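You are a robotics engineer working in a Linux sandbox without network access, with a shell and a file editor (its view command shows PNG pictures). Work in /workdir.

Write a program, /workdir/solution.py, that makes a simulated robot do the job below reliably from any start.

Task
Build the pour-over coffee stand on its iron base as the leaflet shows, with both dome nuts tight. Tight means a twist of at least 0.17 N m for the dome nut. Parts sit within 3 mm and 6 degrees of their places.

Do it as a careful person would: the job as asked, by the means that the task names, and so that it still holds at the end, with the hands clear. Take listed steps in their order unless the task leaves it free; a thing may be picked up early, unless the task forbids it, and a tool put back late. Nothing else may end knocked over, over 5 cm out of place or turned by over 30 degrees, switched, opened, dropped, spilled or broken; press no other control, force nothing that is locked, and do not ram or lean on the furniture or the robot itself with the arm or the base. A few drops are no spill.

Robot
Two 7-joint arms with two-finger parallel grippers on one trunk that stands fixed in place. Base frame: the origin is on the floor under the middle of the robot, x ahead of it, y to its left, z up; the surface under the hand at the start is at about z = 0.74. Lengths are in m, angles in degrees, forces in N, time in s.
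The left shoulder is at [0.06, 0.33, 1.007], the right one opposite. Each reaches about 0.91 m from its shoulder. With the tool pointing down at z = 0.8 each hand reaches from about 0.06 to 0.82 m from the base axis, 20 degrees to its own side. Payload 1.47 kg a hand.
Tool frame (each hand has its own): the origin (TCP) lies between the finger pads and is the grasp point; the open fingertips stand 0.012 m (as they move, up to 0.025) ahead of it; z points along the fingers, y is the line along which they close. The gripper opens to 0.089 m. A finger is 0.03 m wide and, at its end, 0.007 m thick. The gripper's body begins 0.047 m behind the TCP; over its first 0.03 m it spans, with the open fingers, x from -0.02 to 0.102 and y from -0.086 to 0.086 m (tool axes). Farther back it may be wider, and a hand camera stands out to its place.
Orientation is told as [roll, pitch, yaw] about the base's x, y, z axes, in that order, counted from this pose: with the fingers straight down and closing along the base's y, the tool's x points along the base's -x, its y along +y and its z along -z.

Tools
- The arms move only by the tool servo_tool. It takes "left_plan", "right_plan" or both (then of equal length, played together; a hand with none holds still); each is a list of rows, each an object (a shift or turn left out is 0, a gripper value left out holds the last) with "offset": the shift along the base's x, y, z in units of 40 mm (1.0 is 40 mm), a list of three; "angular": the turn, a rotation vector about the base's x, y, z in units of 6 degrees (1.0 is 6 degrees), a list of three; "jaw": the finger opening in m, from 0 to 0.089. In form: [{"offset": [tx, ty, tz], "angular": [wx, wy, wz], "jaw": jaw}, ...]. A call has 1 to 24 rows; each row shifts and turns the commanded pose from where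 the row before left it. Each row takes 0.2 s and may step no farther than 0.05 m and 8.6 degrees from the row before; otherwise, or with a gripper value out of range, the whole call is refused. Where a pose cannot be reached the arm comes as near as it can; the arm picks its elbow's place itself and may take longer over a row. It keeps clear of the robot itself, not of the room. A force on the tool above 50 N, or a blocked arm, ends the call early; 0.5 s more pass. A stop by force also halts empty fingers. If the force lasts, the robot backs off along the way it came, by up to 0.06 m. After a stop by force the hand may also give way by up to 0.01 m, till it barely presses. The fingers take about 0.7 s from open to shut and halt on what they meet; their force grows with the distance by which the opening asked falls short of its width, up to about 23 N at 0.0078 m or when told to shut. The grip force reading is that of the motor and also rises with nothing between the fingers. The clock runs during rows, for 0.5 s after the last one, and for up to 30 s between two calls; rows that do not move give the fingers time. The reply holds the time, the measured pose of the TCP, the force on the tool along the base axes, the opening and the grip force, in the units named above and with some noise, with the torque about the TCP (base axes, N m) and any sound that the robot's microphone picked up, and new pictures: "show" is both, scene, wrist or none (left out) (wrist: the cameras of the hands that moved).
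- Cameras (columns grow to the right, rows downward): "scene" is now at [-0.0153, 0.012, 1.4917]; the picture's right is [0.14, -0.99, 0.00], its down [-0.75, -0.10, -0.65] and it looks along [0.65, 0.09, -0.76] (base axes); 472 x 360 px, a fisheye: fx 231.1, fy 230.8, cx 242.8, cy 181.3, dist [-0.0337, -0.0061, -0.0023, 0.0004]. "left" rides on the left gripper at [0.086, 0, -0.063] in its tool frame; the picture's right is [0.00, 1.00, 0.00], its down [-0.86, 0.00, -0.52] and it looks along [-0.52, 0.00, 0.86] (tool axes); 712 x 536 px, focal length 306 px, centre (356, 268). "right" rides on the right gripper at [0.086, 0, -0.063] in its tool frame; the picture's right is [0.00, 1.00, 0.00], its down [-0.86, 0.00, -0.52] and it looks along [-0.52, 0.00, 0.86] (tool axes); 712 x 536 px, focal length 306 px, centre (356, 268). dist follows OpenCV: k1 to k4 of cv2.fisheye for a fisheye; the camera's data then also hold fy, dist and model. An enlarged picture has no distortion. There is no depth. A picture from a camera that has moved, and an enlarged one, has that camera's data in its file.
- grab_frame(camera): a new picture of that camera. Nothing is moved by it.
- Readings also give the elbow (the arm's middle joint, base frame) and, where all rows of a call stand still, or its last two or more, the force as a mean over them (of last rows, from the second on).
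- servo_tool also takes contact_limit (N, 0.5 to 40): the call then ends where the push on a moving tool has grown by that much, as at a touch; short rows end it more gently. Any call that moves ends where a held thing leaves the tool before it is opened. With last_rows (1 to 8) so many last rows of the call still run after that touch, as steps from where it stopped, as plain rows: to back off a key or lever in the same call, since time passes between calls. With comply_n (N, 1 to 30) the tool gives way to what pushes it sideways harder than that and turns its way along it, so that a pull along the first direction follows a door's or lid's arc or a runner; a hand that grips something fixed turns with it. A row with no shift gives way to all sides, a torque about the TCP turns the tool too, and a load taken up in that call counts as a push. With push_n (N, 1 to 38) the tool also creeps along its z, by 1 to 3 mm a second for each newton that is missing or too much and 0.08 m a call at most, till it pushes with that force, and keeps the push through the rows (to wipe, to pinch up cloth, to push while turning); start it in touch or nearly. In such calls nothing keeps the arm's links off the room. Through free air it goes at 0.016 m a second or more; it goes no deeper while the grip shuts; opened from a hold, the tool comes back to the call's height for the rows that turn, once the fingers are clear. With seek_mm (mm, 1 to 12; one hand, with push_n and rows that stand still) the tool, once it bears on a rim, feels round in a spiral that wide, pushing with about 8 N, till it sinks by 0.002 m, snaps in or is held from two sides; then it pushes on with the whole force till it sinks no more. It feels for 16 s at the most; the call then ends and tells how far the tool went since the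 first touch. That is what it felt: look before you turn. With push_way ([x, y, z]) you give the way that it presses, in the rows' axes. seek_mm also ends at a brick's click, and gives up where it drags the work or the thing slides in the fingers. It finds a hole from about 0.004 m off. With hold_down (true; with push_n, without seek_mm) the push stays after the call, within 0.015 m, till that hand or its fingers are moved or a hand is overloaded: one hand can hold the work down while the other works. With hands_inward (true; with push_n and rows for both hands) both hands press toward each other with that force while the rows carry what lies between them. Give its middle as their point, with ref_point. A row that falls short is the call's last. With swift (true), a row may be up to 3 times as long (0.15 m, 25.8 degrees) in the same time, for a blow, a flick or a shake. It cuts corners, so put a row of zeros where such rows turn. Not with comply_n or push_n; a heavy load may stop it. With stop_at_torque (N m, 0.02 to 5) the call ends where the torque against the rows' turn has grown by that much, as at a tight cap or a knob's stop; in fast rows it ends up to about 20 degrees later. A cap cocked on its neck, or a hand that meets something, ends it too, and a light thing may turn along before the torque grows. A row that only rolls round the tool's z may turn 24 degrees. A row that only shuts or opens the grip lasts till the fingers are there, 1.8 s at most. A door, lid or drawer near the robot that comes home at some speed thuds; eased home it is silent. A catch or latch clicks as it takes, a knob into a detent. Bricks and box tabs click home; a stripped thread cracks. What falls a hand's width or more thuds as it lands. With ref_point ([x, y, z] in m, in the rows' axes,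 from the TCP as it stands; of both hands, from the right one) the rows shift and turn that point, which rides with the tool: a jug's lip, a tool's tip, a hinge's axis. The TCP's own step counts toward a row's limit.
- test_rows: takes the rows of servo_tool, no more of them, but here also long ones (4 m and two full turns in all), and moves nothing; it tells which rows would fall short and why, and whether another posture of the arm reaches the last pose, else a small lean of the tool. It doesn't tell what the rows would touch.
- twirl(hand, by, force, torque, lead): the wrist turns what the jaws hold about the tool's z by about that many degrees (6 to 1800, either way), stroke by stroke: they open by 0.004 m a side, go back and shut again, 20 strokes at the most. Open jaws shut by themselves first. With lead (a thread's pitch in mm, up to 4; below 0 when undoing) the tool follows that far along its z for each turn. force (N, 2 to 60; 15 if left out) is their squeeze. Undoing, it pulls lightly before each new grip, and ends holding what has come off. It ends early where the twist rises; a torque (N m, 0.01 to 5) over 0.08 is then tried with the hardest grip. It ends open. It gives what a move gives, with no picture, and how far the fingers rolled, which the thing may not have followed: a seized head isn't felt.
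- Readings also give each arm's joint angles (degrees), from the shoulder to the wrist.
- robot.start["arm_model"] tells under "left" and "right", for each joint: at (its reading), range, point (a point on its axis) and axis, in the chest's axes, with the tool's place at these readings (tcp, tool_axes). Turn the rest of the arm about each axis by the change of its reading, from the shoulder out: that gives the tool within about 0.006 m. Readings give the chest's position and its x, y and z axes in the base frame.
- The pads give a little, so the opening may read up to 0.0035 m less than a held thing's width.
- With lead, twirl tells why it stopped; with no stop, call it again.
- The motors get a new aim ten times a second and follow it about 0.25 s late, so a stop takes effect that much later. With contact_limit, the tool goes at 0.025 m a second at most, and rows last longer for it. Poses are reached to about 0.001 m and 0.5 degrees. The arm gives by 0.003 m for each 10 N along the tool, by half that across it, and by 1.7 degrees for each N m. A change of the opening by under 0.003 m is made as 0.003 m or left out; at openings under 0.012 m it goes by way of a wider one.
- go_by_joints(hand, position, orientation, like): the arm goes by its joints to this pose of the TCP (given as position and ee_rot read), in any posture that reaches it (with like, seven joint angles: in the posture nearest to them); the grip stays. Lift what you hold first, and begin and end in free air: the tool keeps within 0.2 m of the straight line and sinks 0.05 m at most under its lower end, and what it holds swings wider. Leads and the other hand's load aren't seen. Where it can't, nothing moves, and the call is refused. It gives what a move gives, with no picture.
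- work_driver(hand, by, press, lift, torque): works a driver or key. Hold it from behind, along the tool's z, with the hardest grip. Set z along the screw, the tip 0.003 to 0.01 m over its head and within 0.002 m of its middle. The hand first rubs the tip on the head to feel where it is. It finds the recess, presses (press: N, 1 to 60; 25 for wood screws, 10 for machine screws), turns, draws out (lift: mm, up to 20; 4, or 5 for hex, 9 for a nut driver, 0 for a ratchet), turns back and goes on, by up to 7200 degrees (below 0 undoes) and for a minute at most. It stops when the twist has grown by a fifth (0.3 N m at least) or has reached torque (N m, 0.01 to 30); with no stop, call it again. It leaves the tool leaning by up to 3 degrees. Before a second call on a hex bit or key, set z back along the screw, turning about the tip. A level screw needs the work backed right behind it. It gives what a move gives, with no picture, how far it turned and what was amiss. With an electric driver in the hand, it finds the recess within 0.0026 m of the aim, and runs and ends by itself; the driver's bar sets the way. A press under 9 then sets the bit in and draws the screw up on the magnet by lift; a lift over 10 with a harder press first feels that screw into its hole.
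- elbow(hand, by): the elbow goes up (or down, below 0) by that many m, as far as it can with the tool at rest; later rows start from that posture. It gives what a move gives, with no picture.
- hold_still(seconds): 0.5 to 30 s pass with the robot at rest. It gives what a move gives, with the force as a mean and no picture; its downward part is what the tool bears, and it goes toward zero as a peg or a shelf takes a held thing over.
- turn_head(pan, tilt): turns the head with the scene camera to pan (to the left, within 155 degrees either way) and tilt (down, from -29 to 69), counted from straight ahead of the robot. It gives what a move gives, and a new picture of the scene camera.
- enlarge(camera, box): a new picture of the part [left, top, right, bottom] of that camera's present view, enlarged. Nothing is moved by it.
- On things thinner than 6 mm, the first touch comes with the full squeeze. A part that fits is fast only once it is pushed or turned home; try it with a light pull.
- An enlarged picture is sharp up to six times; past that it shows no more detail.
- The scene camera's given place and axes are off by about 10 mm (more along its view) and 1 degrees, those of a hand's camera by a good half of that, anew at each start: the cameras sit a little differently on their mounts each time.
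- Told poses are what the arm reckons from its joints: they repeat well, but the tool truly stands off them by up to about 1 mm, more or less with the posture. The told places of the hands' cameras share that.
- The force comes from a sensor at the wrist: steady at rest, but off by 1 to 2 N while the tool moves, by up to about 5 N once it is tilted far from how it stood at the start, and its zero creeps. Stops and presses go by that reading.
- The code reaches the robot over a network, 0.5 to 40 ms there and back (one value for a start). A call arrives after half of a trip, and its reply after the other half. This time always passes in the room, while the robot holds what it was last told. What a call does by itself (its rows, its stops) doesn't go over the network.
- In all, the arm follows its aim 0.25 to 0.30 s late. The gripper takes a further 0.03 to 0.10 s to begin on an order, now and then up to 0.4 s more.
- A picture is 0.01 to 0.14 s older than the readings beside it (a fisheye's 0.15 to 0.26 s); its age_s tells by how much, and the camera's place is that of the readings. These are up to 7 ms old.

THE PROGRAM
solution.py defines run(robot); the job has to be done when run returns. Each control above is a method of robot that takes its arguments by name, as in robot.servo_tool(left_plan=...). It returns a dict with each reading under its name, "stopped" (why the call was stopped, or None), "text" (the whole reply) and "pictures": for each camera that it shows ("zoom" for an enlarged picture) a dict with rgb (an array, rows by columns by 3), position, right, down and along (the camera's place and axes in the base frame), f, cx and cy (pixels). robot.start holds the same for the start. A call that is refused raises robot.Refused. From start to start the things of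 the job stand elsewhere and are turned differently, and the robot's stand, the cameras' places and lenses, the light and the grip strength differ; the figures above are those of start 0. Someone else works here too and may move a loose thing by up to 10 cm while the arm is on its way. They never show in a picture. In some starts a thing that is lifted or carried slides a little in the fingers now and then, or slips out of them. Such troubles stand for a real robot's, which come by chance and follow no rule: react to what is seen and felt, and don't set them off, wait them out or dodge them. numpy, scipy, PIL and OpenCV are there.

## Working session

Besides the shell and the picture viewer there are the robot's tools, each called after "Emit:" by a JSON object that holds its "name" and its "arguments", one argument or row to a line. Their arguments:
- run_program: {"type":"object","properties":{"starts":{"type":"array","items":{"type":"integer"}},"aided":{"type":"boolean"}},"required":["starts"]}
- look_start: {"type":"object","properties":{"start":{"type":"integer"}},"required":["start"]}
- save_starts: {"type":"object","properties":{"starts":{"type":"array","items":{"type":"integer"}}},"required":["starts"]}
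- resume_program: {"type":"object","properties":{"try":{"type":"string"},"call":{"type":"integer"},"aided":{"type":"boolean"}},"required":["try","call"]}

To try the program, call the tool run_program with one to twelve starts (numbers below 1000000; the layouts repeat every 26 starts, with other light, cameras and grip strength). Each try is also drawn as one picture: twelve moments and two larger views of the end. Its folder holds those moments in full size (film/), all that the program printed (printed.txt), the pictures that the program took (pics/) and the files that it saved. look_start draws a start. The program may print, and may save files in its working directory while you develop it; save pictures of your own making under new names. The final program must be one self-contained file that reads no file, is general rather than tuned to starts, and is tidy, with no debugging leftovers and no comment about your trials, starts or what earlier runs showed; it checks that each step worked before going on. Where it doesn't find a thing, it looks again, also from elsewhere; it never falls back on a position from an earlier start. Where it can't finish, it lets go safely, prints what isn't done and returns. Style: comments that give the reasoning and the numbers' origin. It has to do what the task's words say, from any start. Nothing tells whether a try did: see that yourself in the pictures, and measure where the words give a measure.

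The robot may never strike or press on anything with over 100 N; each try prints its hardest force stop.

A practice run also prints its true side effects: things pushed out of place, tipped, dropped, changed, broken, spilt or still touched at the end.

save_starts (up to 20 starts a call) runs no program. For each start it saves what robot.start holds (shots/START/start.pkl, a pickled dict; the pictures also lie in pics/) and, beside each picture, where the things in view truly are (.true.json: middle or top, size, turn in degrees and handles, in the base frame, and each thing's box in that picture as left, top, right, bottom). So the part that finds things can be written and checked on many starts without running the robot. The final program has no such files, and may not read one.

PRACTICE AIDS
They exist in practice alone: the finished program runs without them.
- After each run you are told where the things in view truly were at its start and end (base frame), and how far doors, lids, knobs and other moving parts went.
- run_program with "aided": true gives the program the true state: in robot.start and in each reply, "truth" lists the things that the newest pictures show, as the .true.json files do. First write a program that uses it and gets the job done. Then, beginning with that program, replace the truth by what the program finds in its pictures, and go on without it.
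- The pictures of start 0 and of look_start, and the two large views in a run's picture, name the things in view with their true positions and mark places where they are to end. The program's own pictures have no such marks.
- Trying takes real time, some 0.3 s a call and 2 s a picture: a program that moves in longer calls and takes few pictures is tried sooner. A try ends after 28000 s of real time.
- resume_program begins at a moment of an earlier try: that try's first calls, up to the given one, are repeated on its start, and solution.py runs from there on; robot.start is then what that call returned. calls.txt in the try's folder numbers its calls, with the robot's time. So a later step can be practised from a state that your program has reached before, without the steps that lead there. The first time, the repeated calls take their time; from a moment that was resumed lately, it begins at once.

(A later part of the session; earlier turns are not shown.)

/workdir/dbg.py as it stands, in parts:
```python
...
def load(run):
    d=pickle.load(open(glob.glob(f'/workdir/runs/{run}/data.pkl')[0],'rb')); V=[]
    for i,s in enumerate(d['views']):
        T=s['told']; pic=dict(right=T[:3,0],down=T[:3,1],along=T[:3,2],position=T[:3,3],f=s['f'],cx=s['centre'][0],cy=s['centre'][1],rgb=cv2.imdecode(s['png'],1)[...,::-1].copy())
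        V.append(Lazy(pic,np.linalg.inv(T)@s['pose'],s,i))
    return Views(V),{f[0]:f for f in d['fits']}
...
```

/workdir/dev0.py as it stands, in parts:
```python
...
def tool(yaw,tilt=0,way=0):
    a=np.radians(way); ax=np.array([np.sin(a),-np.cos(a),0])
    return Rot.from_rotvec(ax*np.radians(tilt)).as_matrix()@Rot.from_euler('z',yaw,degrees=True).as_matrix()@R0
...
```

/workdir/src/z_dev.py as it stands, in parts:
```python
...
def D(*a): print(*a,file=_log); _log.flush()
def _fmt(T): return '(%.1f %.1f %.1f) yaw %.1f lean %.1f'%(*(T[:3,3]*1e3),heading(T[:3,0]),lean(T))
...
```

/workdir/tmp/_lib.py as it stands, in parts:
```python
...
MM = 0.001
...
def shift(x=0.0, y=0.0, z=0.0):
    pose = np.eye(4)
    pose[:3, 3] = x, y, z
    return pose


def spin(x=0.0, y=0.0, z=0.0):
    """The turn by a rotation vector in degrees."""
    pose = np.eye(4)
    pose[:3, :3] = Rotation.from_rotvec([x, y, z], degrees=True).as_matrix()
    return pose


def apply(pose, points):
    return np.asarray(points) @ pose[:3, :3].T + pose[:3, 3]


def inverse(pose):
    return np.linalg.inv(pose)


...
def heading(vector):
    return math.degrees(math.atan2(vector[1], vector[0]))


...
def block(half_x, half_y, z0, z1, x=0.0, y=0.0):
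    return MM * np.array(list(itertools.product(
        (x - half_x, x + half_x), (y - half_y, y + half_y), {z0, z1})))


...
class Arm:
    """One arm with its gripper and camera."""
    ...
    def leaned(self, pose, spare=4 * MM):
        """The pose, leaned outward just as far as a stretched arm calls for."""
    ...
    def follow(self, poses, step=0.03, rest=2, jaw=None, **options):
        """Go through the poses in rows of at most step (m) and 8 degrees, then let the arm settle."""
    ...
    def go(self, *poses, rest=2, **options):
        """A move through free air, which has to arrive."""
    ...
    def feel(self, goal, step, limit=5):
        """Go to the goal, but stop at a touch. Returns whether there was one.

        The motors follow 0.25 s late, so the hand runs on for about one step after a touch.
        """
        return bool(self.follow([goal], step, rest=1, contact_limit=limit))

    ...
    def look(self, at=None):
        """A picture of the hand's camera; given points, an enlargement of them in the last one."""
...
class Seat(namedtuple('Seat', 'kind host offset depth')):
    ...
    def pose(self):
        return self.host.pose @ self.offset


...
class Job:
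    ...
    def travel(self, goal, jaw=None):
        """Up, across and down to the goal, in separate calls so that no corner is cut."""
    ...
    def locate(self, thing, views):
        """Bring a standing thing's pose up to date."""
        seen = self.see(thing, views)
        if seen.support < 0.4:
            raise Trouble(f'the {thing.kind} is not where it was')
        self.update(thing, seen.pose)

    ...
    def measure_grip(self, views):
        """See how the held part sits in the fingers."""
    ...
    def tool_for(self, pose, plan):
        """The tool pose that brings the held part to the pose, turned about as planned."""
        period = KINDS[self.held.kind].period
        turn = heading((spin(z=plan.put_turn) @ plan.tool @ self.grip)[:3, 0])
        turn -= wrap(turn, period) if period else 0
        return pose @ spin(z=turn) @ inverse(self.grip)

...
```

View /workdir/tmp/a.png

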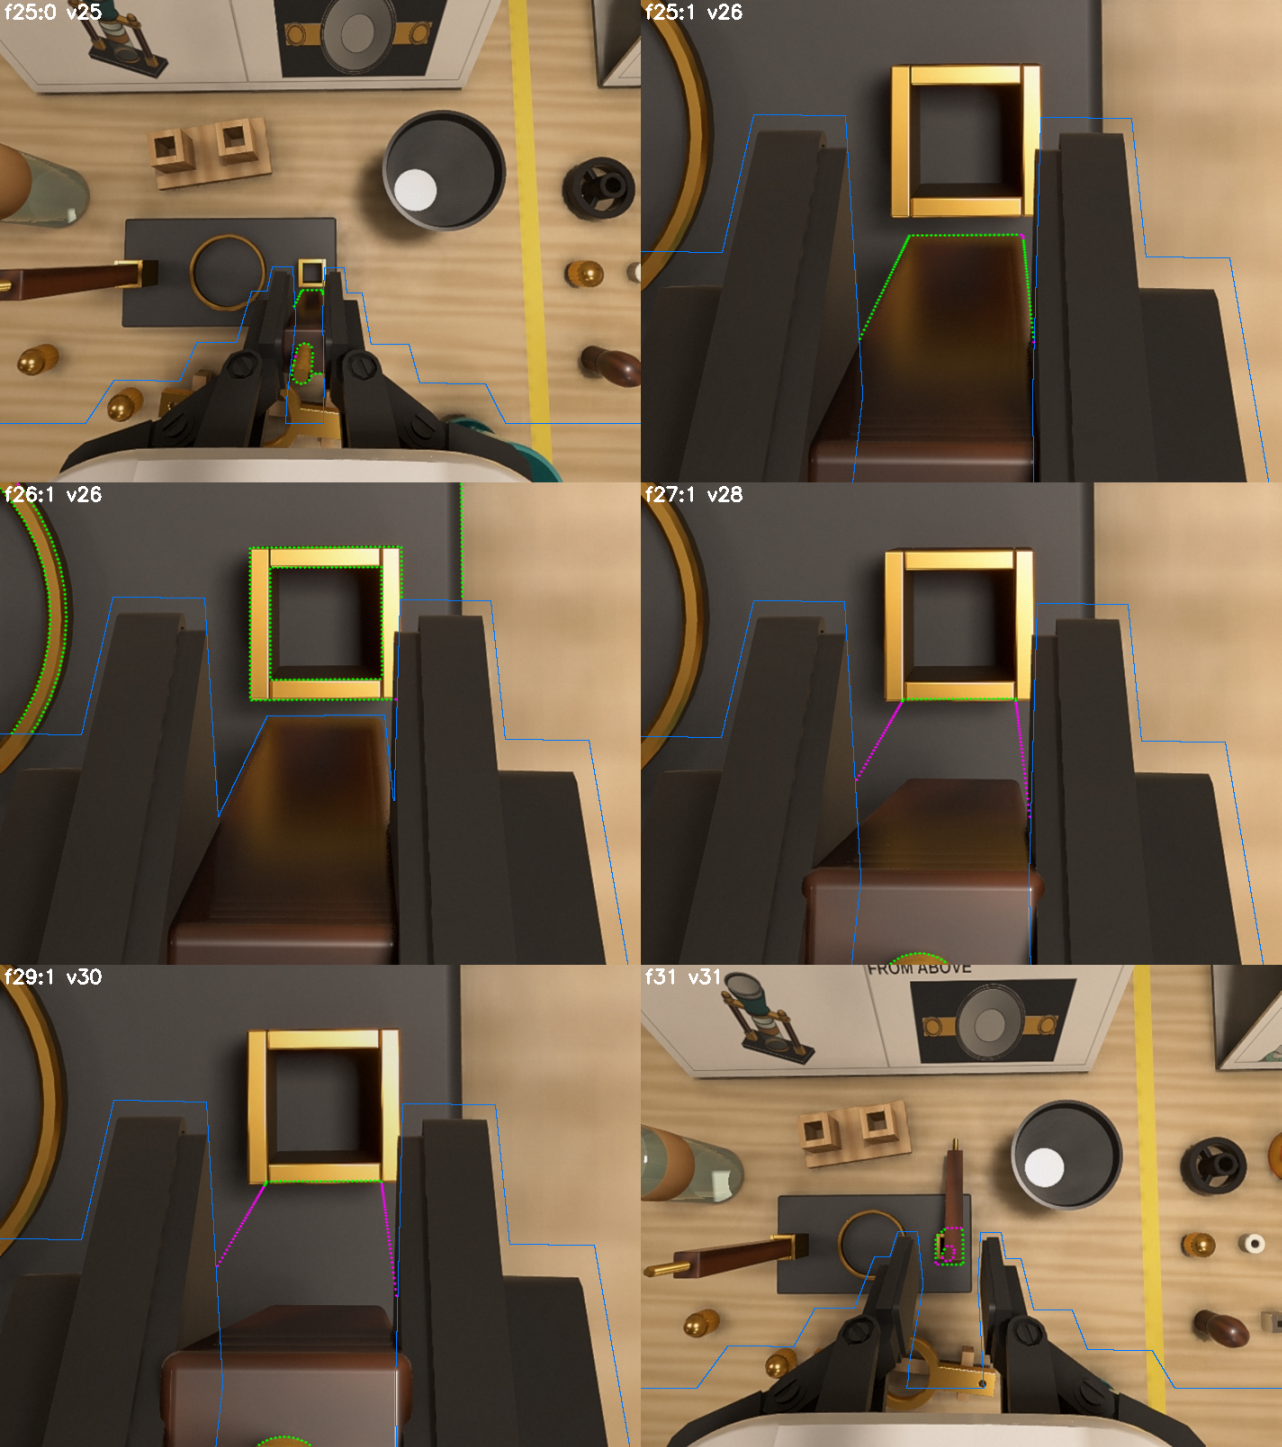

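```bash
cd /workdir && cat resume.sh build.sh lg.sh dbg.py; grep -h -B1 -A1 "left True\|left False" runs/009_*/log.txt runs/010_start3/log.txt | grep -v "^--" | cut -c1-200 | grep "off\|left " | head -60; grep -h " off " runs/009_*/log.txt runs/010_*/log.txt
```

```text
#!/bin/bash
# resume.sh RUN STEP [extra]: builds solution.py that goes on from the saved state before that step (= number of parts in the stand)
cd /workdir
python3 - "$1" "$2" <<'PY'
import pickle,sys
st=[s for s in pickle.load(open(f'runs/{sys.argv[1]}/data.pkl','rb'))['states'] if len(s['stand'])==int(sys.argv[2])][0]
open('tmp/_res.py','w').write(f'_ST={st!r}\ndef dev(robot):\n    _restore(robot,_ST).build()\n'); print('resume at call',st['call'])
PY
[ -n "$3" ] && cat "$3" >> tmp/_res.py
./build.sh dev tmp/_res.py
#!/bin/bash
cd /workdir
cat src/[a-y]_*.py > solution.py
if [ "$1" = dev ]; then cat src/z_dev.py >> solution.py; [ -n "$2" ] && cat "$2" >> solution.py; fi
python3 -m py_compile solution.py && wc -l solution.py
#!/bin/bash
# lg.sh RUN [from-pattern] : condensed log
f=$(ls -d /workdir/runs/$1 | tail -1)/log.txt
sed -n "/${2:-PLAN}/,\$p" $f | grep -v -E '^[0-9]+ t[0-9]+ . (travel|fly|take|swing|put|release|settle)<[a-z_<>]* +\[.*q \[[-0-9, ]*\] *$' | sed -E 's/ T \[[^]]*\]//; s/ +/ /g; s/(locate|measure_grip|fit_part)\/see //; s/\{.contact_limit.: [0-9.]*\}//; s/stopped in row ([0-9]+) \([a-z]+ hand\): TOUCH/touch\1/' | cut -c1-${W:-330}
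import numpy as np,cv2,pickle,json,glob,sys
from PIL import Image
def lib(*parts):
    import types
    m=types.ModuleType('lib'); src=''.join(open(f).read() for f in sorted(glob.glob('/workdir/src/[a-y]_*.py')))
    open('/workdir/tmp/_lib.py','w').write(src); exec(compile(src,'/workdir/tmp/_lib.py','exec'),m.__dict__); return m
L=lib()
def overlay(view,items,cover=(),mask=True):
    im=view.rgb.copy()
    if mask:
        m=view.hiding(cover).free; e=cv2.morphologyEx(m,cv2.MORPH_GRADIENT,np.ones((2,2),np.uint8))>0; im[e]=(0,120,255)
    for shape,T in items:
        shape=L.SHAPES[shape] if isinstance(shape,str) else shape
        ln=L.outline(shape,T,view,view.hiding(cover).free,5)
        if not len(ln.points): continue
        sc=view.scale(ln.points); off,seen=L.nearest_edges(view,ln,np.maximum(0.0005*sc,2.))
        ok=seen&(abs(off)<1.5*np.hypot(0.7,0.0002*sc))
        for u,o in zip(view.project(ln.points),ok): cv2.circle(im,tuple(((u-0.5)*8).astype(int)),7,(0,255,0) if o else (255,0,255),-1,cv2.LINE_AA,3)
    return im
def sheet(ims,out,cols=2,scale=1):
    ims=list(ims)
    while len(ims)%cols: ims.append(ims[0]*0)
    a=np.vstack([np.hstack(ims[i:i+cols]) for i in range(0,len(ims),cols)])
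    if scale!=1: a=cv2.resize(a,None,fx=scale,fy=scale,interpolation=cv2.INTER_AREA)
    Image.fromarray(a).save(out)
def oldviews(run,start,hand):
    out=[]
    for p in pickle.load(open(f'runs/{run}_start{start}/shots.pkl','rb')):
        if p['hand']==hand:
            T=np.eye(4);T[:3,3],T[:3,:3]=p['pose']; out.append(L.View(p,None,T,p['jaw']))
    return out
NAMES={'iron stand base':'base','walnut post':'post','glass beaker':'beaker','brass bridge':'bridge','teal dripper':'dripper','mesh filter':'filter','dome nut':'nut'}
def truth(s):
    d={}
    for c in ('scene','left','right'):
        for t in json.load(open(f'/workdir/shots/{s%26}/pics/000_{c}.true.json'))['things']:
            if t['name'] in NAMES: d[(t['name'],tuple(t['centre']))]=(NAMES[t['name']],L.shift(*t['centre'][:2],t['foot_top_z'][0])@L.spin(z=t['yaw']))
    return list(d.values())
def fmt(T): return '(%.1f %.1f %.1f) yaw %.1f lean %.1f'%(*(T[:3,3]*1e3),L.heading(T[:3,0]),L.lean(T))
def load(run):
    d=pickle.load(open(glob.glob(f'/workdir/runs/{run}/data.pkl')[0],'rb')); V=[]
    for i,s in enumerate(d['views']):
        T=s['told']; pic=dict(right=T[:3,0],down=T[:3,1],along=T[:3,2],position=T[:3,3],f=s['f'],cx=s['centre'][0],cy=s['centre'][1],rgb=cv2.imdecode(s['png'],1)[...,::-1].copy())
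        V.append(Lazy(pic,np.linalg.inv(T)@s['pose'],s,i))
    return Views(V),{f[0]:f for f in d['fits']}
class Lazy:
    def __init__(s,pic,M,d,i): s.a=(pic,M,d,i); s.v=None
    def get(s):
        if s.v is None:
            pic,M,d,i=s.a; s.v=L.View(pic,M,d['tool'],d['opening']); s.v.side=d['side']; s.v.id=i
        return s.v
class Views:
    def __init__(s,V): s.V=V
    def __len__(s): return len(s.V)
    def __getitem__(s,i): return [v.get() for v in s.V[i]] if isinstance(i,slice) else s.V[i].get()
def fitview(V,f,j):
    import copy
    v=copy.copy(V[f[4][j]]); fr=f[6].get('free')
    if fr is not None: v.free=np.unpackbits(fr[j])[:v.free.size].reshape(v.free.shape)
    return v
if __name__=='__main__':
    # dbg.py RUN scale cols items...   item: fN (fit N, all its views), fN:k (its k-th view) or vN (view)
    V,F=load(sys.argv[1]); ims=[]
    for it in sys.argv[4:]:
        if it[0]=='v': ims.append(V[int(it[1:])].rgb.copy()); cv2.putText(ims[-1],it,(5,20),0,0.7,(255,255,255),2)
        else:
            n,name,sh,g,ids,a,k,T=F[int(it[1:].split(':')[0])]
            ks=[int(it.split(':')[1])] if ':' in it else range(min(3,len(ids)))
            for j in ks:
                v=fitview(V,F[n],j)
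                ims.append(overlay(v,[(name if sh is None else [L.Piece(*p) for p in sh],T)])); cv2.putText(ims[-1],it+' v%d'%ids[j],(5,20),0,0.7,(255,255,255),2)
    sheet(ims,'/workdir/tmp/a.png',int(sys.argv[3]),float(sys.argv[2]))
63 t86 L feel<put {'contact_limit': 5} [666.4, 76.2, 875.6] F [-0.1, 0.5, -0.3] T [-0.06, 0.06, -0.04] jaw 16.0/27 q [35, 27, -13, 109, -34, 15, 56] STOP stopped in row 8 (left hand): TOUCH 
  left True 20.27 [-0.26 -0.25]
64 t105 L seek<put {'push_n': 8, 'push_way': [0, 0, -1], 'seek_mm': 3} [666.1, 76.3, 852.9] F [-1.3, 1.1, 9.4] T [0.05, 0.24, -0.02] jaw 16.0/28 q [36, 29, -15, 110, -35, 10, 58]  ['the left tool went
  left False -1.28 [-0.74  0.04]
  left True 3.47 [ 0.1  -0.08]
131 t218 L feel<put {'contact_limit': 5} [665.0, -0.2, 878.8] F [0.9, 0.4, -1.7] T [-0.06, 0.13, 0.0] jaw 69.5/28 q [18, 46, 11, 67, 2, 62, -64] STOP stopped in row 19 (left hand): TOUCH 
  left True 1.41 [ 0.4  -0.18]
64 t87 L feel<put {'contact_limit': 5} [666.3, -76.8, 876.6] F [0.3, 0.8, -0.1] T [-0.04, 0.07, -0.04] jaw 16.0/28 q [42, 40, -6, 85, -34, 31, 65] STOP stopped in row 9 (left hand): TOUCH 
  left True 22.02 [-0.02 -1.46]
89 t121 L feel<put {'contact_limit': 5} [665.1, 76.7, 858.3] F [0.7, -0.5, 0.8] T [-0.16, 0.1, -0.06] jaw 16.0/28 q [45, 30, -23, 110, -19, 11, 46] STOP stopped in row 20 (left hand): TOUCH 
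  left True 3.5 [ 0.3  -0.27]
90 t138 L seek<put {'push_n': 8, 'push_way': [0, 0, -1], 'seek_mm': 3} [667.0, 76.2, 857.0] F [0.9, 1.4, 6.0] T [0.03, -0.05, 0.0] jaw 16.0/28 q [45, 30, -23, 110, -19, 10, 46]  ['the left tool went s
113 t170 L feel<put {'contact_limit': 5} [665.2, -0.8, 830.1] F [0.7, 0.2, 0.1] T [0.0, 0.08, -0.01] jaw 60.0/29 q [23, 42, 4, 83, 8, 41, -39] STOP stopped in row 11 (left hand): TOUCH 
  left True 1.51 [ 0.48 -0.59]
135 t198 L feel<put {'contact_limit': 5} [664.2, 0.2, 878.7] F [0.9, 0.4, -1.1] T [-0.11, 0.15, -0.01] jaw 69.5/28 q [17, 45, 11, 68, 2, 61, -65] STOP stopped in row 19 (left hand): TOUCH 
  left True 1.15 [ 0.02 -0.22]
  left True 7.41 [ 0.37 -1.2 ]
222 t449 L feel<put {'contact_limit': 5} [663.9, 75.8, 907.5] F [0.2, 1.1, 0.4] T [-0.17, -0.06, 0.0] jaw 24.9/28 q [18, 40, 6, 68, -4, 70, 24] STOP stopped in row 10 (left hand): TOUCH 
  left True 8.06 [-0.17 -0.07]
  left True 1.55 [-0.19  0.88]
  left True 1.86 [-0.07  0.46]
  off [-0.36 -0.25 -0.24] [0.06 0.19 0.2 ]
  off [-0.54  0.04  0.52] [ 0.42 -0.26  0.15]
  off [ 0.1  -0.28 -0.73] [0.15 0.13 0.34]
  off [ 0.2  -0.08 -0.39] [-0.34  0.19 -0.41]
  off [-0.02 -1.06  0.12] [ 0.07 -0.18  0.25]
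  off [0.9  0.33 0.09] [ 0.06 -0.11  0.18]
  off [0.08 0.01 0.12] [-0.37 -0.03  0.1 ]
  off [-0.18  0.08 -0.25] [ 0.03 -0.23 -0.05]
  off [-0.23 -0.5   0.71] [ 0.35 -0.03  0.2 ]
  off [-0.37 -0.17 -0.24] [ 0.22 -0.01 -0.31]
  off [ 0.51 -0.02  0.29] [-0.15  0.28  0.14]
  off [-0.37  0.16  0.27] [ 0.05 -0.29  0.07]
  off [-0.35  0.34  0.79] [ 0.09 -0.31 -0.  ]
  off [-0.71 -0.55  0.73] [-0.15 -0.38  0.02]
  off [-0.37 -0.68  0.03] [-0.    0.17  0.16]
  off [-0.13 -0.51 -0.49] [ 0.2   0.06 -0.2 ]
  off [-0.73  0.29 -0.17] [ 0.2   0.09 -0.04]
  off [ 0.08 -0.38 -0.59] [ 0.03  0.1  -0.05]
```

```bash
cd /workdir && cat > tmp/exp1.py <<'EOF'
class _Done(Exception): pass
def _put(self, seat, plan):
    arm, part = self.arm, self.held
    def goal(height): return arm.leaned(shift(z=height) @ self.tool_for(seat.pose(), plan))
    def togo(): return (arm.pose @ self.grip - seat.pose())[2, 3]
    def foot(): return np.round((inverse(goal(0) @ self.grip) @ arm.pose @ self.grip)[:3, 3] * 1e3, 2)
    behind = shift(*-20 * MM * spin(z=heading(goal(0)[:3, 0]))[:3, 0])
    def measure():
        arm.go(behind @ goal(seat.depth + 15 * MM), step=0.01)
        views = [arm.look()]
        views.append(arm.look(np.vstack([apply(seat.pose(), block(15, 15, 0, 25)), apply(arm.pose @ self.grip, block(15, 15, 0, 20))])))
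        self.measure_grip(views); self.locate(seat.host, views)
        D('RES grip', _fmt(inverse(plan.tool @ self.grip)))
    self.travel(behind @ goal(seat.depth + 15 * MM))
    corner = shift(8 * MM, 8 * MM)
    def out():
        arm.go(shift(z=seat.depth + 8 * MM - togo()) @ arm.aim, step=0.01, rest=0)
    rng = np.random.default_rng(1)
    for k, (ex, ey) in enumerate([(0,0),(0,0),(1,0),(-1,0),(0,1),(0,-1),(1,1),(-1,-1),(1,-1),(-1,1),(0,0),(0,0)]):
        if k % 3 == 0: measure()
        def tilted(angle, inward, height):
            return goal(height) @ self.grip @ shift(ex*MM - inward, ey*MM - inward) @ corner @ spin(-angle, angle) @ inverse(self.grip @ corner)
        arm.go(tilted(10, 2 * MM, seat.depth + 8 * MM), step=0.01, rest=0)
        arm.go(tilted(10, 2 * MM, seat.depth + 2 * MM), step=0.005, rest=0)
        t = arm.feel(tilted(10, 2 * MM, seat.depth - 6 * MM), 1 * MM, 3)
        h = (arm.pose @ self.grip @ corner - seat.pose())[2, 3]
        f0 = arm.force
        arm.follow([tilted(10, 2 * MM, h + 0.8 * MM), tilted(10, -1 * MM, h + 0.8 * MM)], 1.5 * MM, rest=1)
        f1 = arm.force
        arm.follow([tilted(a, -1 * MM, h + 0.8 * MM) for a in (8, 6, 4, 2, 0)], rest=2)
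        f2 = arm.force
        arm.follow([tilted(0, -1 * MM, h - 2 * MM), tilted(0, 0, h - 6 * MM), tilted(0, 0, 6 * MM)], 1.5 * MM, rest=0, contact_limit=6)
        D('RES corner', ex, ey, 'touch', t, round((h - seat.depth) * 1e3, 1), f0, f1, f2, arm.force, 'foot', foot())
        out()
    for k in range(16):
        if k % 8 == 0: measure()
        arm.go(goal(seat.depth + 4 * MM), step=0.005)
        a = foot()
        t = arm.feel(goal(seat.depth - 9 * MM), 1.5 * MM, 3)
        D('RES peck', a, foot(), t)
        out()
    measure()
    raise _Done()
Job.put = _put
EOF
./resume.sh 010_start4 2 tmp/exp1.py
```

```text
resume at call 69
1312 solution.py
```

Emit:
{"name": "resume_program", "arguments": {
  "try": "010_start4",
  "call": 69,
  "aided": true
}}

```text
start 4: the program ran to its end; ended at 359 s after 170 calls; force stops 0; side effects: po post1 is still touched; picture: runs/011_start4/film.png
truly, at the start (base frame, m): iron stand base middle [0.651, 0.101, 0.759], turned -90.0 degrees; walnut post middle [0.76, 0.152, 0.814], turned -82.0 degrees; walnut post middle [0.769, 0.092, 0.814], turned -82.0 degrees; glass beaker middle [0.724, 0.27, 0.786], turned -31.0 degrees; brass bridge middle [0.527, 0.071, 0.758], turned -97.0 degrees; teal dripper middle [0.487, -0.107, 0.773], turned -38.0 degrees; mesh filter middle [0.727, -0.075, 0.772], turned 67.0 degrees; dome nut middle [0.572, 0.278, 0.75], turned -107.0 degrees; dome nut middle [0.531, 0.197, 0.75], turned 9.0 degrees; crank grip middle [0.565, -0.238, 0.758], turned -90.0 degrees; bridge rest middle [0.527, 0.071, 0.747], turned -97.0 degrees; crank nut middle [0.645, -0.228, 0.749], turned -90.0 degrees; mill crank middle [0.565, -0.341, 0.751], turned -90.0 degrees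; crank spacer middle [0.645, -0.285, 0.744], turned -90.0 degrees; grind setting ring middle [0.645, -0.35, 0.75], turned -90.0 degrees; spoked bearing ring middle [0.725, -0.248, 0.75], turned -90.0 degrees
truly, at the end (base frame, m): iron stand base middle [0.651, 0.101, 0.759], turned -90.0 degrees; walnut post middle [0.651, 0.177, 0.82], turned 0.0 degrees; walnut post middle [0.632, 0.024, 0.862], turned -90.0 degrees; glass beaker middle [0.724, 0.27, 0.786], turned -31.0 degrees; brass bridge middle [0.527, 0.071, 0.758], turned -97.0 degrees; teal dripper middle [0.487, -0.107, 0.773], turned -38.0 degrees; mesh filter middle [0.727, -0.075, 0.772], turned 67.0 degrees; dome nut middle [0.572, 0.278, 0.75], turned -107.0 degrees; dome nut middle [0.531, 0.197, 0.75], turned 9.0 degrees; bridge rest middle [0.527, 0.071, 0.747], turned -97.0 degrees; post holder middle [0.764, 0.122, 0.756], turned -82.0 degrees; crank nut middle [0.645, -0.228, 0.749], turned -90.0 degrees; leaflet middle [0.924, 0.085, 0.873], turned -90.0 degrees; crank grip middle [0.565, -0.238, 0.758], turned -90.0 degrees; spoked bearing ring middle [0.725, -0.248, 0.75], turned -90.0 degrees; mill crank middle [0.565, -0.341, 0.751], turned -90.0 degrees
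CRASH               ~~~^^^^^^^^^^^
  File "solution.py", line 1157, in fit_part
    self.put(seat, plan)
    ~~~~~~~~^^^^^^^^^^^^
  File "solution.py", line 1311, in _put
    raise _Done()
<run_path>._Done
```

```bash
cd /workdir; grep "RES\|^real\| fit#.*measure_grip" runs/011_start4/log.txt | cut -c1-220
```

```text
  fit#10 measure_grip/see post v[4, 5] sup 0.94 n 140 moved [ 0.4  0.4 -1.3] (631.4 24.9 790.9) yaw -0.2 lean 0.8
RES grip (0.4 -0.1 1.2) yaw 0.8 lean 0.1
RES corner 0 0 touch False -6.7 [-0.1  0.8 -0.6] [-3.1 -0.8  0.2] [ 0.  -1.4 -0.6] [1.6 0.3 0.4] foot [0.84 1.09 6.95]
RES corner 0 0 touch False -4.3 [-0.6  0.5  1.7] [-1.7 -0.9 -0.2] [-0.5 -0.9  1.3] [ 2.1 -0.4  0.8] foot [1.06 1.44 7.05]
RES corner 1 0 touch False -4.3 [-0.8  0.4  2.1] [-3.  -1.   0.5] [ 0.  -1.   1.2] [ 1.7 -0.2  1. ] foot [1.56 1.24 7.05]
  fit#12 measure_grip/see post v[6, 7] sup 0.65 n 139 moved [ 0.8  0.2 -0.9] (633.8 22.7 790.5) yaw -0.4 lean 0.6
RES grip (-1.4 -0.2 2.2) yaw 0.8 lean 0.4
RES corner -1 0 touch False -5.7 [-0.8  0.1  1.5] [-0.6 -0.4 -0.3] [2.2 0.4 1.4] [1.4 1.7 0.8] foot [1.09 1.1  5.95]
RES corner 0 1 touch False -5.4 [-0.7  0.2  1.8] [-2.1 -1.5 -1.1] [ 0.4 -0.8  0.2] [1.9 0.5 0.6] foot [1.79 0.61 6.14]
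RES corner 0 -1 touch True -3.1 [-0.7 -0.4  0.6] [-2.9 -1.  -0.2] [-0.6  0.9  1.6] [-0.6  0.6  0.6] foot [ 1.18  0.46 21.84]
  fit#14 measure_grip/see post v[8, 9] sup 0.68 n 148 moved [ 1.1  0.1 -1. ] (633.9 23.6 790.6) yaw -0.4 lean 0.9
RES grip (-2.5 -0.3 3.2) yaw 0.7 lean 1.2
RES corner 1 1 touch False -6.1 [-0.4  0.5  0.8] [-1.6 -2.1 -0.8] [ 0.  -1.5 -0.1] [ 1.8 -0.3  0.8] foot [2.73 1.65 6.06]
RES corner -1 -1 touch True -4.5 [-0.2  0.1  0.2] [-0.6  0.1 -0.3] [1.8 1.4 1.3] [1.5 2.1 0.9] foot [0.91 0.89 6.06]
RES corner 1 -1 touch True -4.2 [-0.4  0.1  0.6] [-2.9 -1.   0.2] [ 0.   1.7 -0.7] [-0.6  3.1  2.2] foot [2.39 0.75 8.16]
  fit#16 measure_grip/see post v[10, 11] sup 0.97 n 134 moved [-0.7 -0.2 -0.4] (628.3 22.9 791.1) yaw -0.4 lean 1.8
RES grip (1.1 -0.1 3.7) yaw 0.7 lean 0.6
RES corner -1 1 touch False -6.2 [-0.4  0.1 -0.1] [-2.4 -1.8 -0.2] [ 0.1 -2.1 -0.4] [ 0.3 -0.3 -0.1] foot [0.47 1.36 5.88]
RES corner 0 0 touch False -4.9 [-0.2  0.2  1.1] [-2.  -1.2 -0.2] [-0.2 -0.4 -0.2] [1.4 0.6 0.4] foot [1.25 0.96 6.58]
RES corner 0 0 touch False -5.0 [-0.5  0.1  0.5] [-0.7 -0.5  0.5] [-0.6 -0.5 -0.4] [1.5 0.2 0.4] foot [1.17 1.01 7.18]
  fit#18 measure_grip/see post v[12, 13] sup 0.95 n 125 moved [-0.2 -1.1 -0.9] (629.0 23.4 790.6) yaw -0.5 lean 1.6
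RES grip (3.1 -0.0 4.7) yaw 0.7 lean 2.1
RES peck [-0.43  0.59 28.39] [-0.63  0.69 19.49] True
RES peck [ 0.68 -0.72 28.5 ] [ 1.36 -1.01 21.  ] True
RES peck [-0.79  0.74 27.79] [-0.69  1.09 15.09] False
RES peck [-0.59  0.59 28.39] [-0.69  0.94 18.79] True
RES peck [ 0.11 -1.03 28.79] [ 0.29 -1.22 20.89] True
RES peck [ 0.11  1.74 27.8 ] [2.00e-02 1.34e+00 2.02e+01] True
RES peck [ 0.61 -0.52 28.3 ] [ 0.51 -0.62 20.9 ] True
RES peck [-0.39  0.29 28.49] [-0.47  0.64 19.59] True
  fit#20 measure_grip/see post v[14, 15] sup 0.88 n 136 moved [ 0.1 -0.1  0. ] (631.6 22.7 791.6) yaw -0.0 lean 0.4
RES grip (3.0 0.1 4.6) yaw 0.7 lean 2.3
RES peck [-0.14 -0.42 28.42] [ 0.06 -1.17 21.02] True
RES peck [-0.34  0.44 27.82] [-0.72  0.44 19.52] True
RES peck [ 0.86  0.33 27.83] [ 1.36 -0.22 20.83] True
RES peck [-0.61  0.6  27.82] [-0.61  0.6  19.32] True
RES peck [ 0.7  -0.42 28.33] [ 0.9  -0.62 20.93] True
RES peck [-0.5   0.2  27.82] [-0.7   0.49 19.32] True
RES peck [ 0.5  -0.27 28.63] [3.000e-02 2.000e-02 2.022e+01] True
RES peck [ 0.11  0.59 28.23] [-0.47  0.39 19.92] True
  fit#22 measure_grip/see post v[16, 17] sup 0.77 n 137 moved [ 1.5  0.1 -0.1] (633.4 23.2 791.1) yaw -0.3 lean 0.7
RES grip (1.6 -0.0 4.7) yaw 0.7 lean 1.5
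real 228.89658999443054
```

```bash
cd /workdir && python3 dbg.py 011_start4 0.9 2 f10:1 f11:1 f12:1 f16:1 f20:1 f22:1
```

```text
(no output)
```

View /workdir/tmp/a.png

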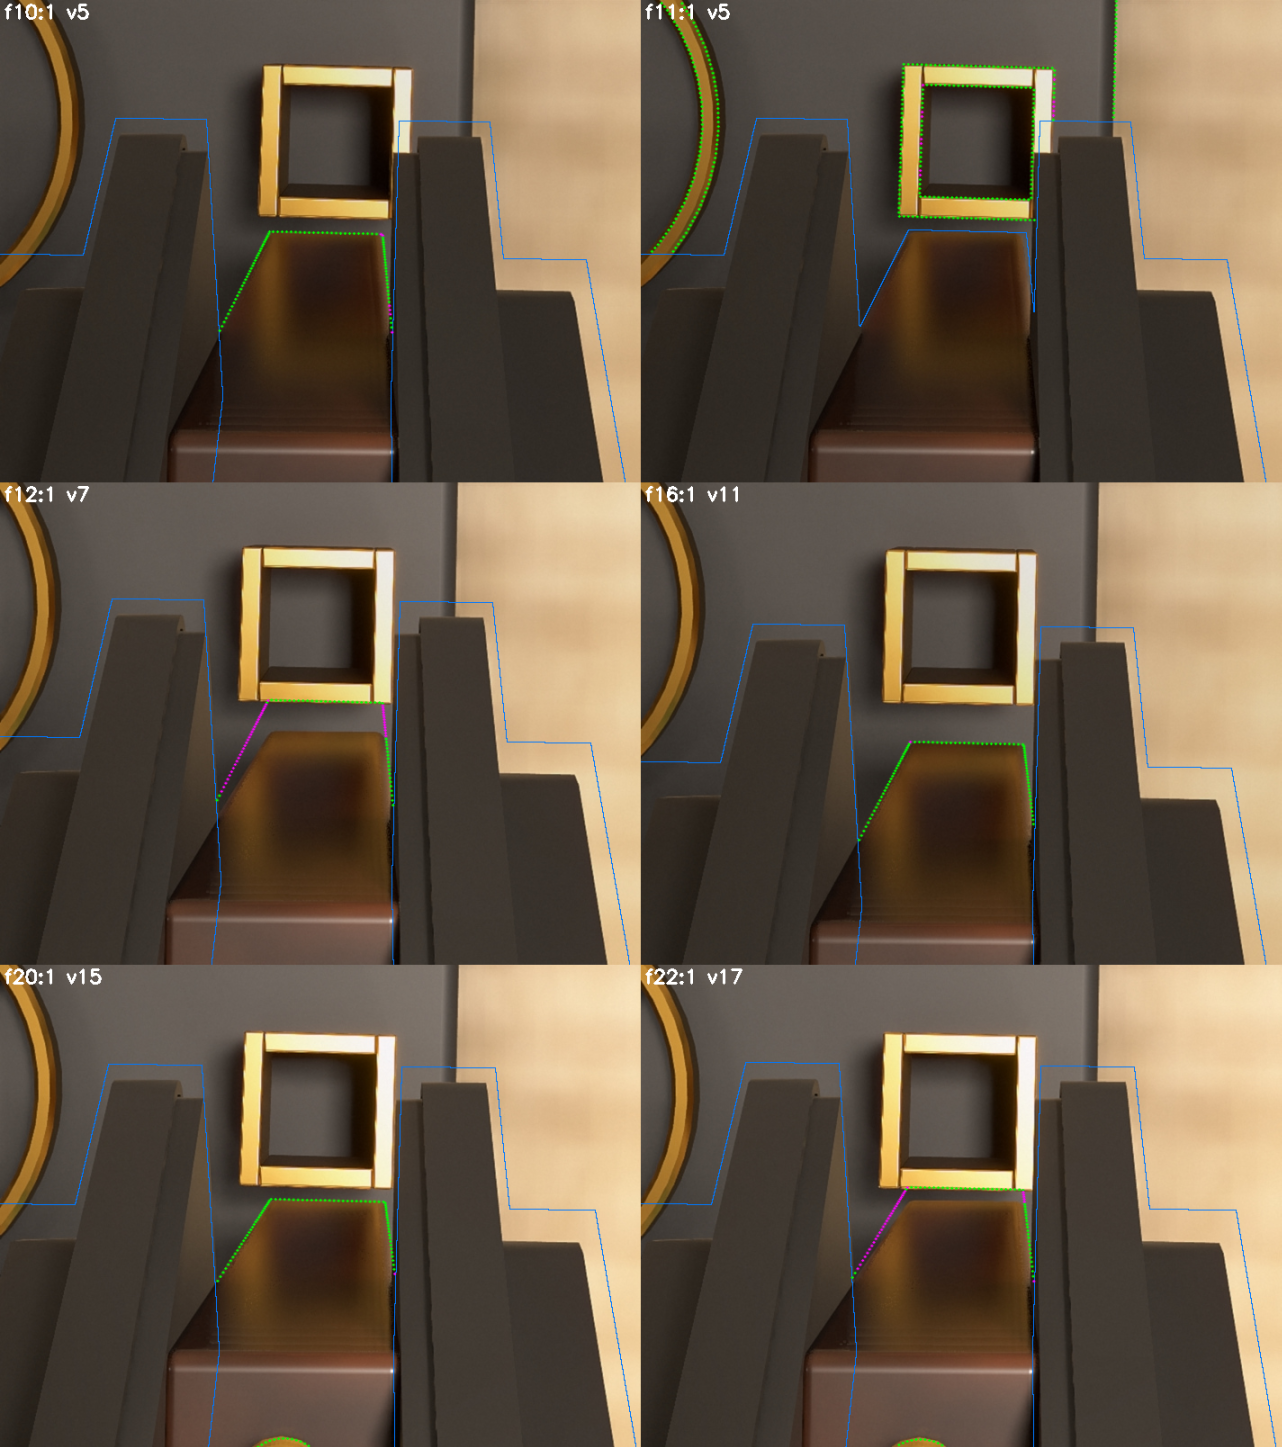

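```bash
cd /workdir && grep "locate/see base" runs/011_start4/log.txt | cut -c1-150; grep -B1 "measure_grip/see" runs/011_start4/log.txt | grep -v "fit#\|^--" | cut -c1-200; python3 - <<'EOF'
import dbg,numpy as np
L=dbg.L
V,F=dbg.load('011_start4')
for i in range(4,18,2):
    v=V[i]; e=L.Rotation.from_matrix(v.tool[:3,:3]@np.diag([-1,1,-1])).as_euler('xyz',degrees=True)
    print(i,np.round(v.tool[:3,3]*1e3,2),np.round(e,2))
EOF
sed -n 1,3p runs/011_start4/calls.txt | cut -c1-300; grep -n "^\(8[3-9]\|9[0-9]\) " runs/011_start4/log.txt | cut -c1-200
```

```text
  fit#11 locate/see base v[4, 5] sup 0.98 n 784 moved [ 0.1 -0.4 -0.2] (651.6 100.2 739.0) yaw 89.7 lean 0.0
  fit#13 locate/see base v[6, 7] sup 0.99 n 785 moved [0.1 0.1 0.3] (651.7 100.3 739.3) yaw 89.7 lean 0.0
  fit#15 locate/see base v[8, 9] sup 0.98 n 791 moved [-0.   0.1 -0.2] (651.7 100.4 739.0) yaw 89.7 lean 0.0
  fit#17 locate/see base v[10, 11] sup 0.99 n 830 moved [ 0.  -0.1 -0.1] (651.7 100.3 738.9) yaw 89.7 lean 0.0
  fit#19 locate/see base v[12, 13] sup 0.99 n 794 moved [-0.2 -0.1  0.1] (651.5 100.2 739.0) yaw 89.7 lean 0.0
  fit#21 locate/see base v[14, 15] sup 0.99 n 786 moved [ 0.2  0.4 -0.1] (651.7 100.6 738.9) yaw 89.7 lean 0.0
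  fit#23 locate/see base v[16, 17] sup 0.98 n 761 moved [-0.2  0.  -0.1] (651.5 100.6 738.8) yaw 89.7 lean 0.0
85 t128 L measure<_put  [630.9, 24.4, 892.1] F [-0.3, -0.2, -0.3] T [0.01, -0.03, 0.02] jaw 16.0/28 q [47, 24, -19, 110, -34, 19, 62]  
110 t168 L measure<_put  [631.8, 23.3, 892.6] F [-0.5, -0.1, -0.4] T [0.0, -0.06, 0.0] jaw 16.0/28 q [50, 25, -22, 110, -29, 18, 58]  
134 t205 L measure<_put  [631.5, 24.4, 894.0] F [-0.3, 0.1, -0.3] T [-0.01, -0.03, -0.01] jaw 16.0/28 q [53, 25, -25, 110, -24, 17, 55]  
158 t243 L measure<_put  [631.2, 24.0, 894.9] F [-0.4, -0.1, -0.4] T [0.01, -0.05, 0.0] jaw 16.0/27 q [55, 25, -27, 110, -20, 18, 51]  
183 t283 L measure<_put  [631.1, 24.5, 895.3] F [-0.5, 0.1, -0.3] T [-0.02, -0.06, -0.01] jaw 16.0/28 q [60, 26, -33, 111, -18, 15, 51]  
210 t321 L measure<_put  [630.3, 23.5, 896.2] F [-0.4, -0.1, -0.4] T [0.01, -0.05, 0.0] jaw 16.0/28 q [63, 27, -36, 112, -20, 14, 54]  
237 t359 L measure<_put  [631.0, 24.1, 895.9] F [-0.5, 0.0, -0.3] T [-0.01, -0.05, -0.01] jaw 16.0/28 q [62, 27, -35, 112, -20, 14, 53]  
4 [631.08  23.7  892.13] [  -0.81   35.4  -179.84]
6 [632.18  22.64 892.7 ] [ 1.0000e-01  3.5120e+01 -1.7959e+02]
8 [631.86  23.7  893.74] [   0.27   34.71 -179.5 ]
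10 [631.68  23.35 894.74] [   0.38   33.76 -179.48]
12 [631.23  23.8  895.22] [   0.31   35.59 -179.56]
14 [630.56  23.25 896.15] [   0.35   37.34 -179.11]
16 [631.23  23.69 895.78] [   0.36   37.11 -179.42]
1 3.3 s go_by_joints
2 5.5 s go_by_joints
3 7.1 s servo_tool
21:83 t126 L travel<_put  [631.2, 25.3, 902.3] F [-0.5, 0.2, -0.3] T [-0.01, -0.05, -0.01] jaw 16.0/28 q [47, 23, -18, 109, -33, 20, 61]  
22:84 t127 L travel<_put  [630.9, 24.4, 892.1] F [-0.4, -0.1, -0.2] T [0.0, -0.03, 0.01] jaw 16.0/28 q [47, 24, -19, 110, -34, 19, 62]  
23:85 t128 L measure<_put  [630.9, 24.4, 892.1] F [-0.3, -0.2, -0.3] T [0.01, -0.03, 0.02] jaw 16.0/28 q [47, 24, -19, 110, -34, 19, 62]  
27:88 t130 L _put<fit_part  [667.1, 38.9, 884.9] F [-0.5, -0.3, -0.5] T [0.03, -0.08, 0.03] jaw 16.0/28 q [25, 28, 0, 102, -9, 23, 37]  
28:89 t131 L _put<fit_part  [667.2, 39.2, 879.9] F [-0.7, 0.2, -0.2] T [-0.03, -0.09, 0.01] jaw 16.0/27 q [25, 29, 0, 102, -9, 22, 37]  
29:90 t133 L feel<_put {'contact_limit': 3} [667.3, 40.1, 871.3] F [-0.1, 0.8, -0.6] T [0.13, -0.07, 0.01] jaw 16.0/28 q [25, 30, 0, 102, -10, 21, 37]  
30:91 t135 L _put<fit_part  [668.9, 41.4, 872.0] F [-3.1, -0.8, 0.2] T [-0.02, 0.19, 0.02] jaw 16.0/28 q [24, 30, 1, 102, -9, 22, 36]  
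31:92 t137 L _put<fit_part  [652.7, 25.6, 872.7] F [0.0, -1.4, -0.6] T [-0.11, -0.16, 0.0] jaw 16.0/28 q [46, 29, -19, 106, -29, 17, 58]  
32:93 t139 L _put<fit_part {'contact_limit': 6} [651.7, 24.5, 861.2] F [1.6, 0.3, 0.4] T [0.0, -0.28, -0.02] jaw 16.0/27 q [47, 31, -20, 106, -31, 15, 60]  
34:94 t141 L out<_put  [651.3, 24.1, 885.4] F [-0.8, -0.4, -0.6] T [0.03, -0.12, 0.03] jaw 16.0/28 q [46, 28, -19, 106, -29, 18, 57]  
35:95 t142 L _put<fit_part  [667.3, 40.3, 885.8] F [-0.5, 0.1, -0.3] T [0.0, -0.06, 0.01] jaw 16.0/28 q [26, 28, 0, 102, -8, 23, 36]  
36:96 t143 L _put<fit_part  [667.1, 39.9, 880.0] F [-0.7, -0.2, -0.6] T [0.02, -0.11, 0.03] jaw 16.0/28 q [26, 29, 0, 102, -8, 22, 36]  
37:97 t145 L feel<_put {'contact_limit': 3} [667.5, 39.9, 873.6] F [-0.6, 0.5, 1.7] T [-0.04, -0.05, 0.0] jaw 16.0/28 q [26, 29, 0, 102, -8, 21, 36]  
38:98 t147 L _put<fit_part  [670.3, 42.4, 874.5] F [-1.7, -0.9, -0.2] T [-0.08, -0.01, 0.02] jaw 16.0/28 q [25, 29, 0, 102, -7, 21, 35]  
39:99 t149 L _put<fit_part  [652.4, 25.5, 875.8] F [-0.5, -0.9, 1.3] T [-0.06, -0.06, 0.0] jaw 16.0/28 q [47, 29, -20, 106, -28, 17, 57]  
```

```bash
cd /workdir && python3 - <<'EOF'
import dbg,numpy as np,pickle
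L=dbg.L
for s in range(0,8):
    st=pickle.load(open(f'shots/{s}/start.pkl','rb'))
    class R: start=st
    for side in('left','right'):
        a=L.Arm(R,side); e=a.eye
        print(s,side,st[side+'_ee_rot'],np.round(e[:3,3]*1e3,2),np.round(e[:3,0],4),np.round(e[:3,2],4))
print(st.keys()); print({k:v for k,v in st['pictures']['left'].items() if k!='rgb'})
m=st['arm_model']['left']; print(m if not isinstance(m,dict) else {k:v for k,v in m.items() if k!='joints'})
EOF
```

```text
0 left [0.0, 0.0, 0.0] [ 86.3   0.1 -63.4] [-1.e-04  1.e+00  2.e-04] [-5.173e-01 -3.000e-04  8.558e-01]
0 right [0.0, 0.0, 0.0] [ 86.2  -0.6 -62.9] [2.e-04 1.e+00 1.e-04] [-0.5177  0.      0.8556]
1 left [0.0, 0.0, 0.1] [ 86.2    0.35 -63.1 ] [0.001  1.     0.0016] [-5.172e-01 -8.000e-04  8.559e-01]
1 right [-0.1, 0.0, 0.0] [ 86.4    0.59 -62.4 ] [0.0018 1.     0.0011] [-0.5183  0.      0.8552]
2 left [0.0, 0.0, 0.2] [ 85.9  -0.2 -63.1] [-1.4e-03  1.0e+00 -1.0e-04] [-5.162e-01 -6.000e-04  8.564e-01]
2 right [0.0, 0.0, 0.0] [ 83.8   0.8 -59.7] [-1.2e-03  1.0e+00  5.0e-04] [-0.5166 -0.0011  0.8562]
3 left [0.0, 0.1, 0.0] [ 85.91   0.1  -63.65] [-1.5e-03  1.0e+00 -4.0e-04] [-5.174e-01 -4.000e-04  8.558e-01]
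3 right [0.0, 0.0, 0.0] [ 85.8   0.7 -63. ] [-1.1e-03  1.0e+00  6.0e-04] [-0.5165 -0.001   0.8563]
4 left [0.0, 0.0, 0.0] [ 86.3  -0.3 -63.4] [0.0011 1.     0.0011] [-5.176e-01 -4.000e-04  8.556e-01]
4 right [0.1, 0.0, 0.0] [ 86.    -0.69 -62.3 ] [6.0e-04 1.0e+00 1.5e-03] [-0.5187 -0.001   0.855 ]
5 left [0.0, 0.0, 0.0] [ 85.9  -0.2 -63.2] [5.e-04 1.e+00 1.e-04] [-5.165e-01  2.000e-04  8.563e-01]
5 right [0.1, 0.1, 0.0] [ 85.61  -0.79 -62.55] [5.e-04 1.e+00 0.e+00] [-5.167e-01  2.000e-04  8.562e-01]
6 left [0.1, 0.1, 0.2] [ 86.21  -0.39 -63.35] [5.0e-04 1.0e+00 1.6e-03] [-0.5171 -0.0011  0.8559]
6 right [0.0, 0.1, 0.0] [ 83.6   -0.2  -59.45] [3.0e-04 1.0e+00 1.4e-03] [-0.5176 -0.001   0.8556]
7 left [-0.1, 0.0, 0.0] [ 85.8   -0.31 -63.4 ] [ 4.0e-04  1.0e+00 -1.5e-03] [-0.5159  0.0015  0.8566]
7 right [0.0, 0.0, 0.2] [ 86.2  -0.4 -62.9] [-1.e-03  1.e+00  1.e-04] [-5.161e-01 -6.000e-04  8.565e-01]
dict_keys(['stopped', 'text', 'time', 'left_position', 'left_ee_rot', 'left_ft_force', 'left_ft_torque', 'left_grip_width', 'left_grip_force', 'left_joint angles', 'left_elbow', 'right_position', 'right_ee_rot', 'right_ft_force', 'right_ft_torque', 'right_grip_width', 'right_grip_force', 'right_joint angles', 'right_elbow', 'chest position', 'chest axes', 'head pan, tilt', 'pictures', 'arm_model'])
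{'position': array([0.401 , 0.2193, 1.048 ]), 'right': array([-4.e-04,  1.e+00, -2.e-04]), 'down': array([8.566e-01, 5.000e-04, 5.159e-01]), 'along': array([ 0.5159,  0.    , -0.8566]), 'f': 306.2, 'cx': 356.0, 'cy': 268.0, 'age_s': 0.094}
{'at': [95.59, -24.3, -71.78, 119.59, -24.49, 70.2, -145.78], 'range': [[-175.0, 175.0], [-116.0, 118.0], [-175.0, 175.0], [-3.0, 181.0], [-175.0, 175.0], [-95.0, 178.0], [-175.0, 175.0]], 'point': [[0.06, 0.33, 0.0], [0.06, 0.33, 0.0], [0.0717, 0.45, 0.267], [0.1199, 0.4302, 0.2738], [0.4242, 0.2621, 0.2243], [0.4242, 0.2621, 0.2243], [0.4871, 0.2193, 0.1273]], 'axis': [[0.0, 0.0, -1.0], [0.9952, -0.0974, 0.0], [-0.0401, -0.4095, -0.9114], [0.3956, 0.8311, -0.3908], [-0.7781, 0.5293, 0.3382], [0.5623, 0.827, -0.0008], [0.0, 0.001, 1.0]], 'slides': [False, False, False, False, False, False, False], 'tcp': [0.4871, 0.2192, -0.0225], 'tool_axes': [[-1.0, -0.0001, 0.0], [-0.0001, 1.0, -0.001], [0.0, -0.001, -1.0]]}
```

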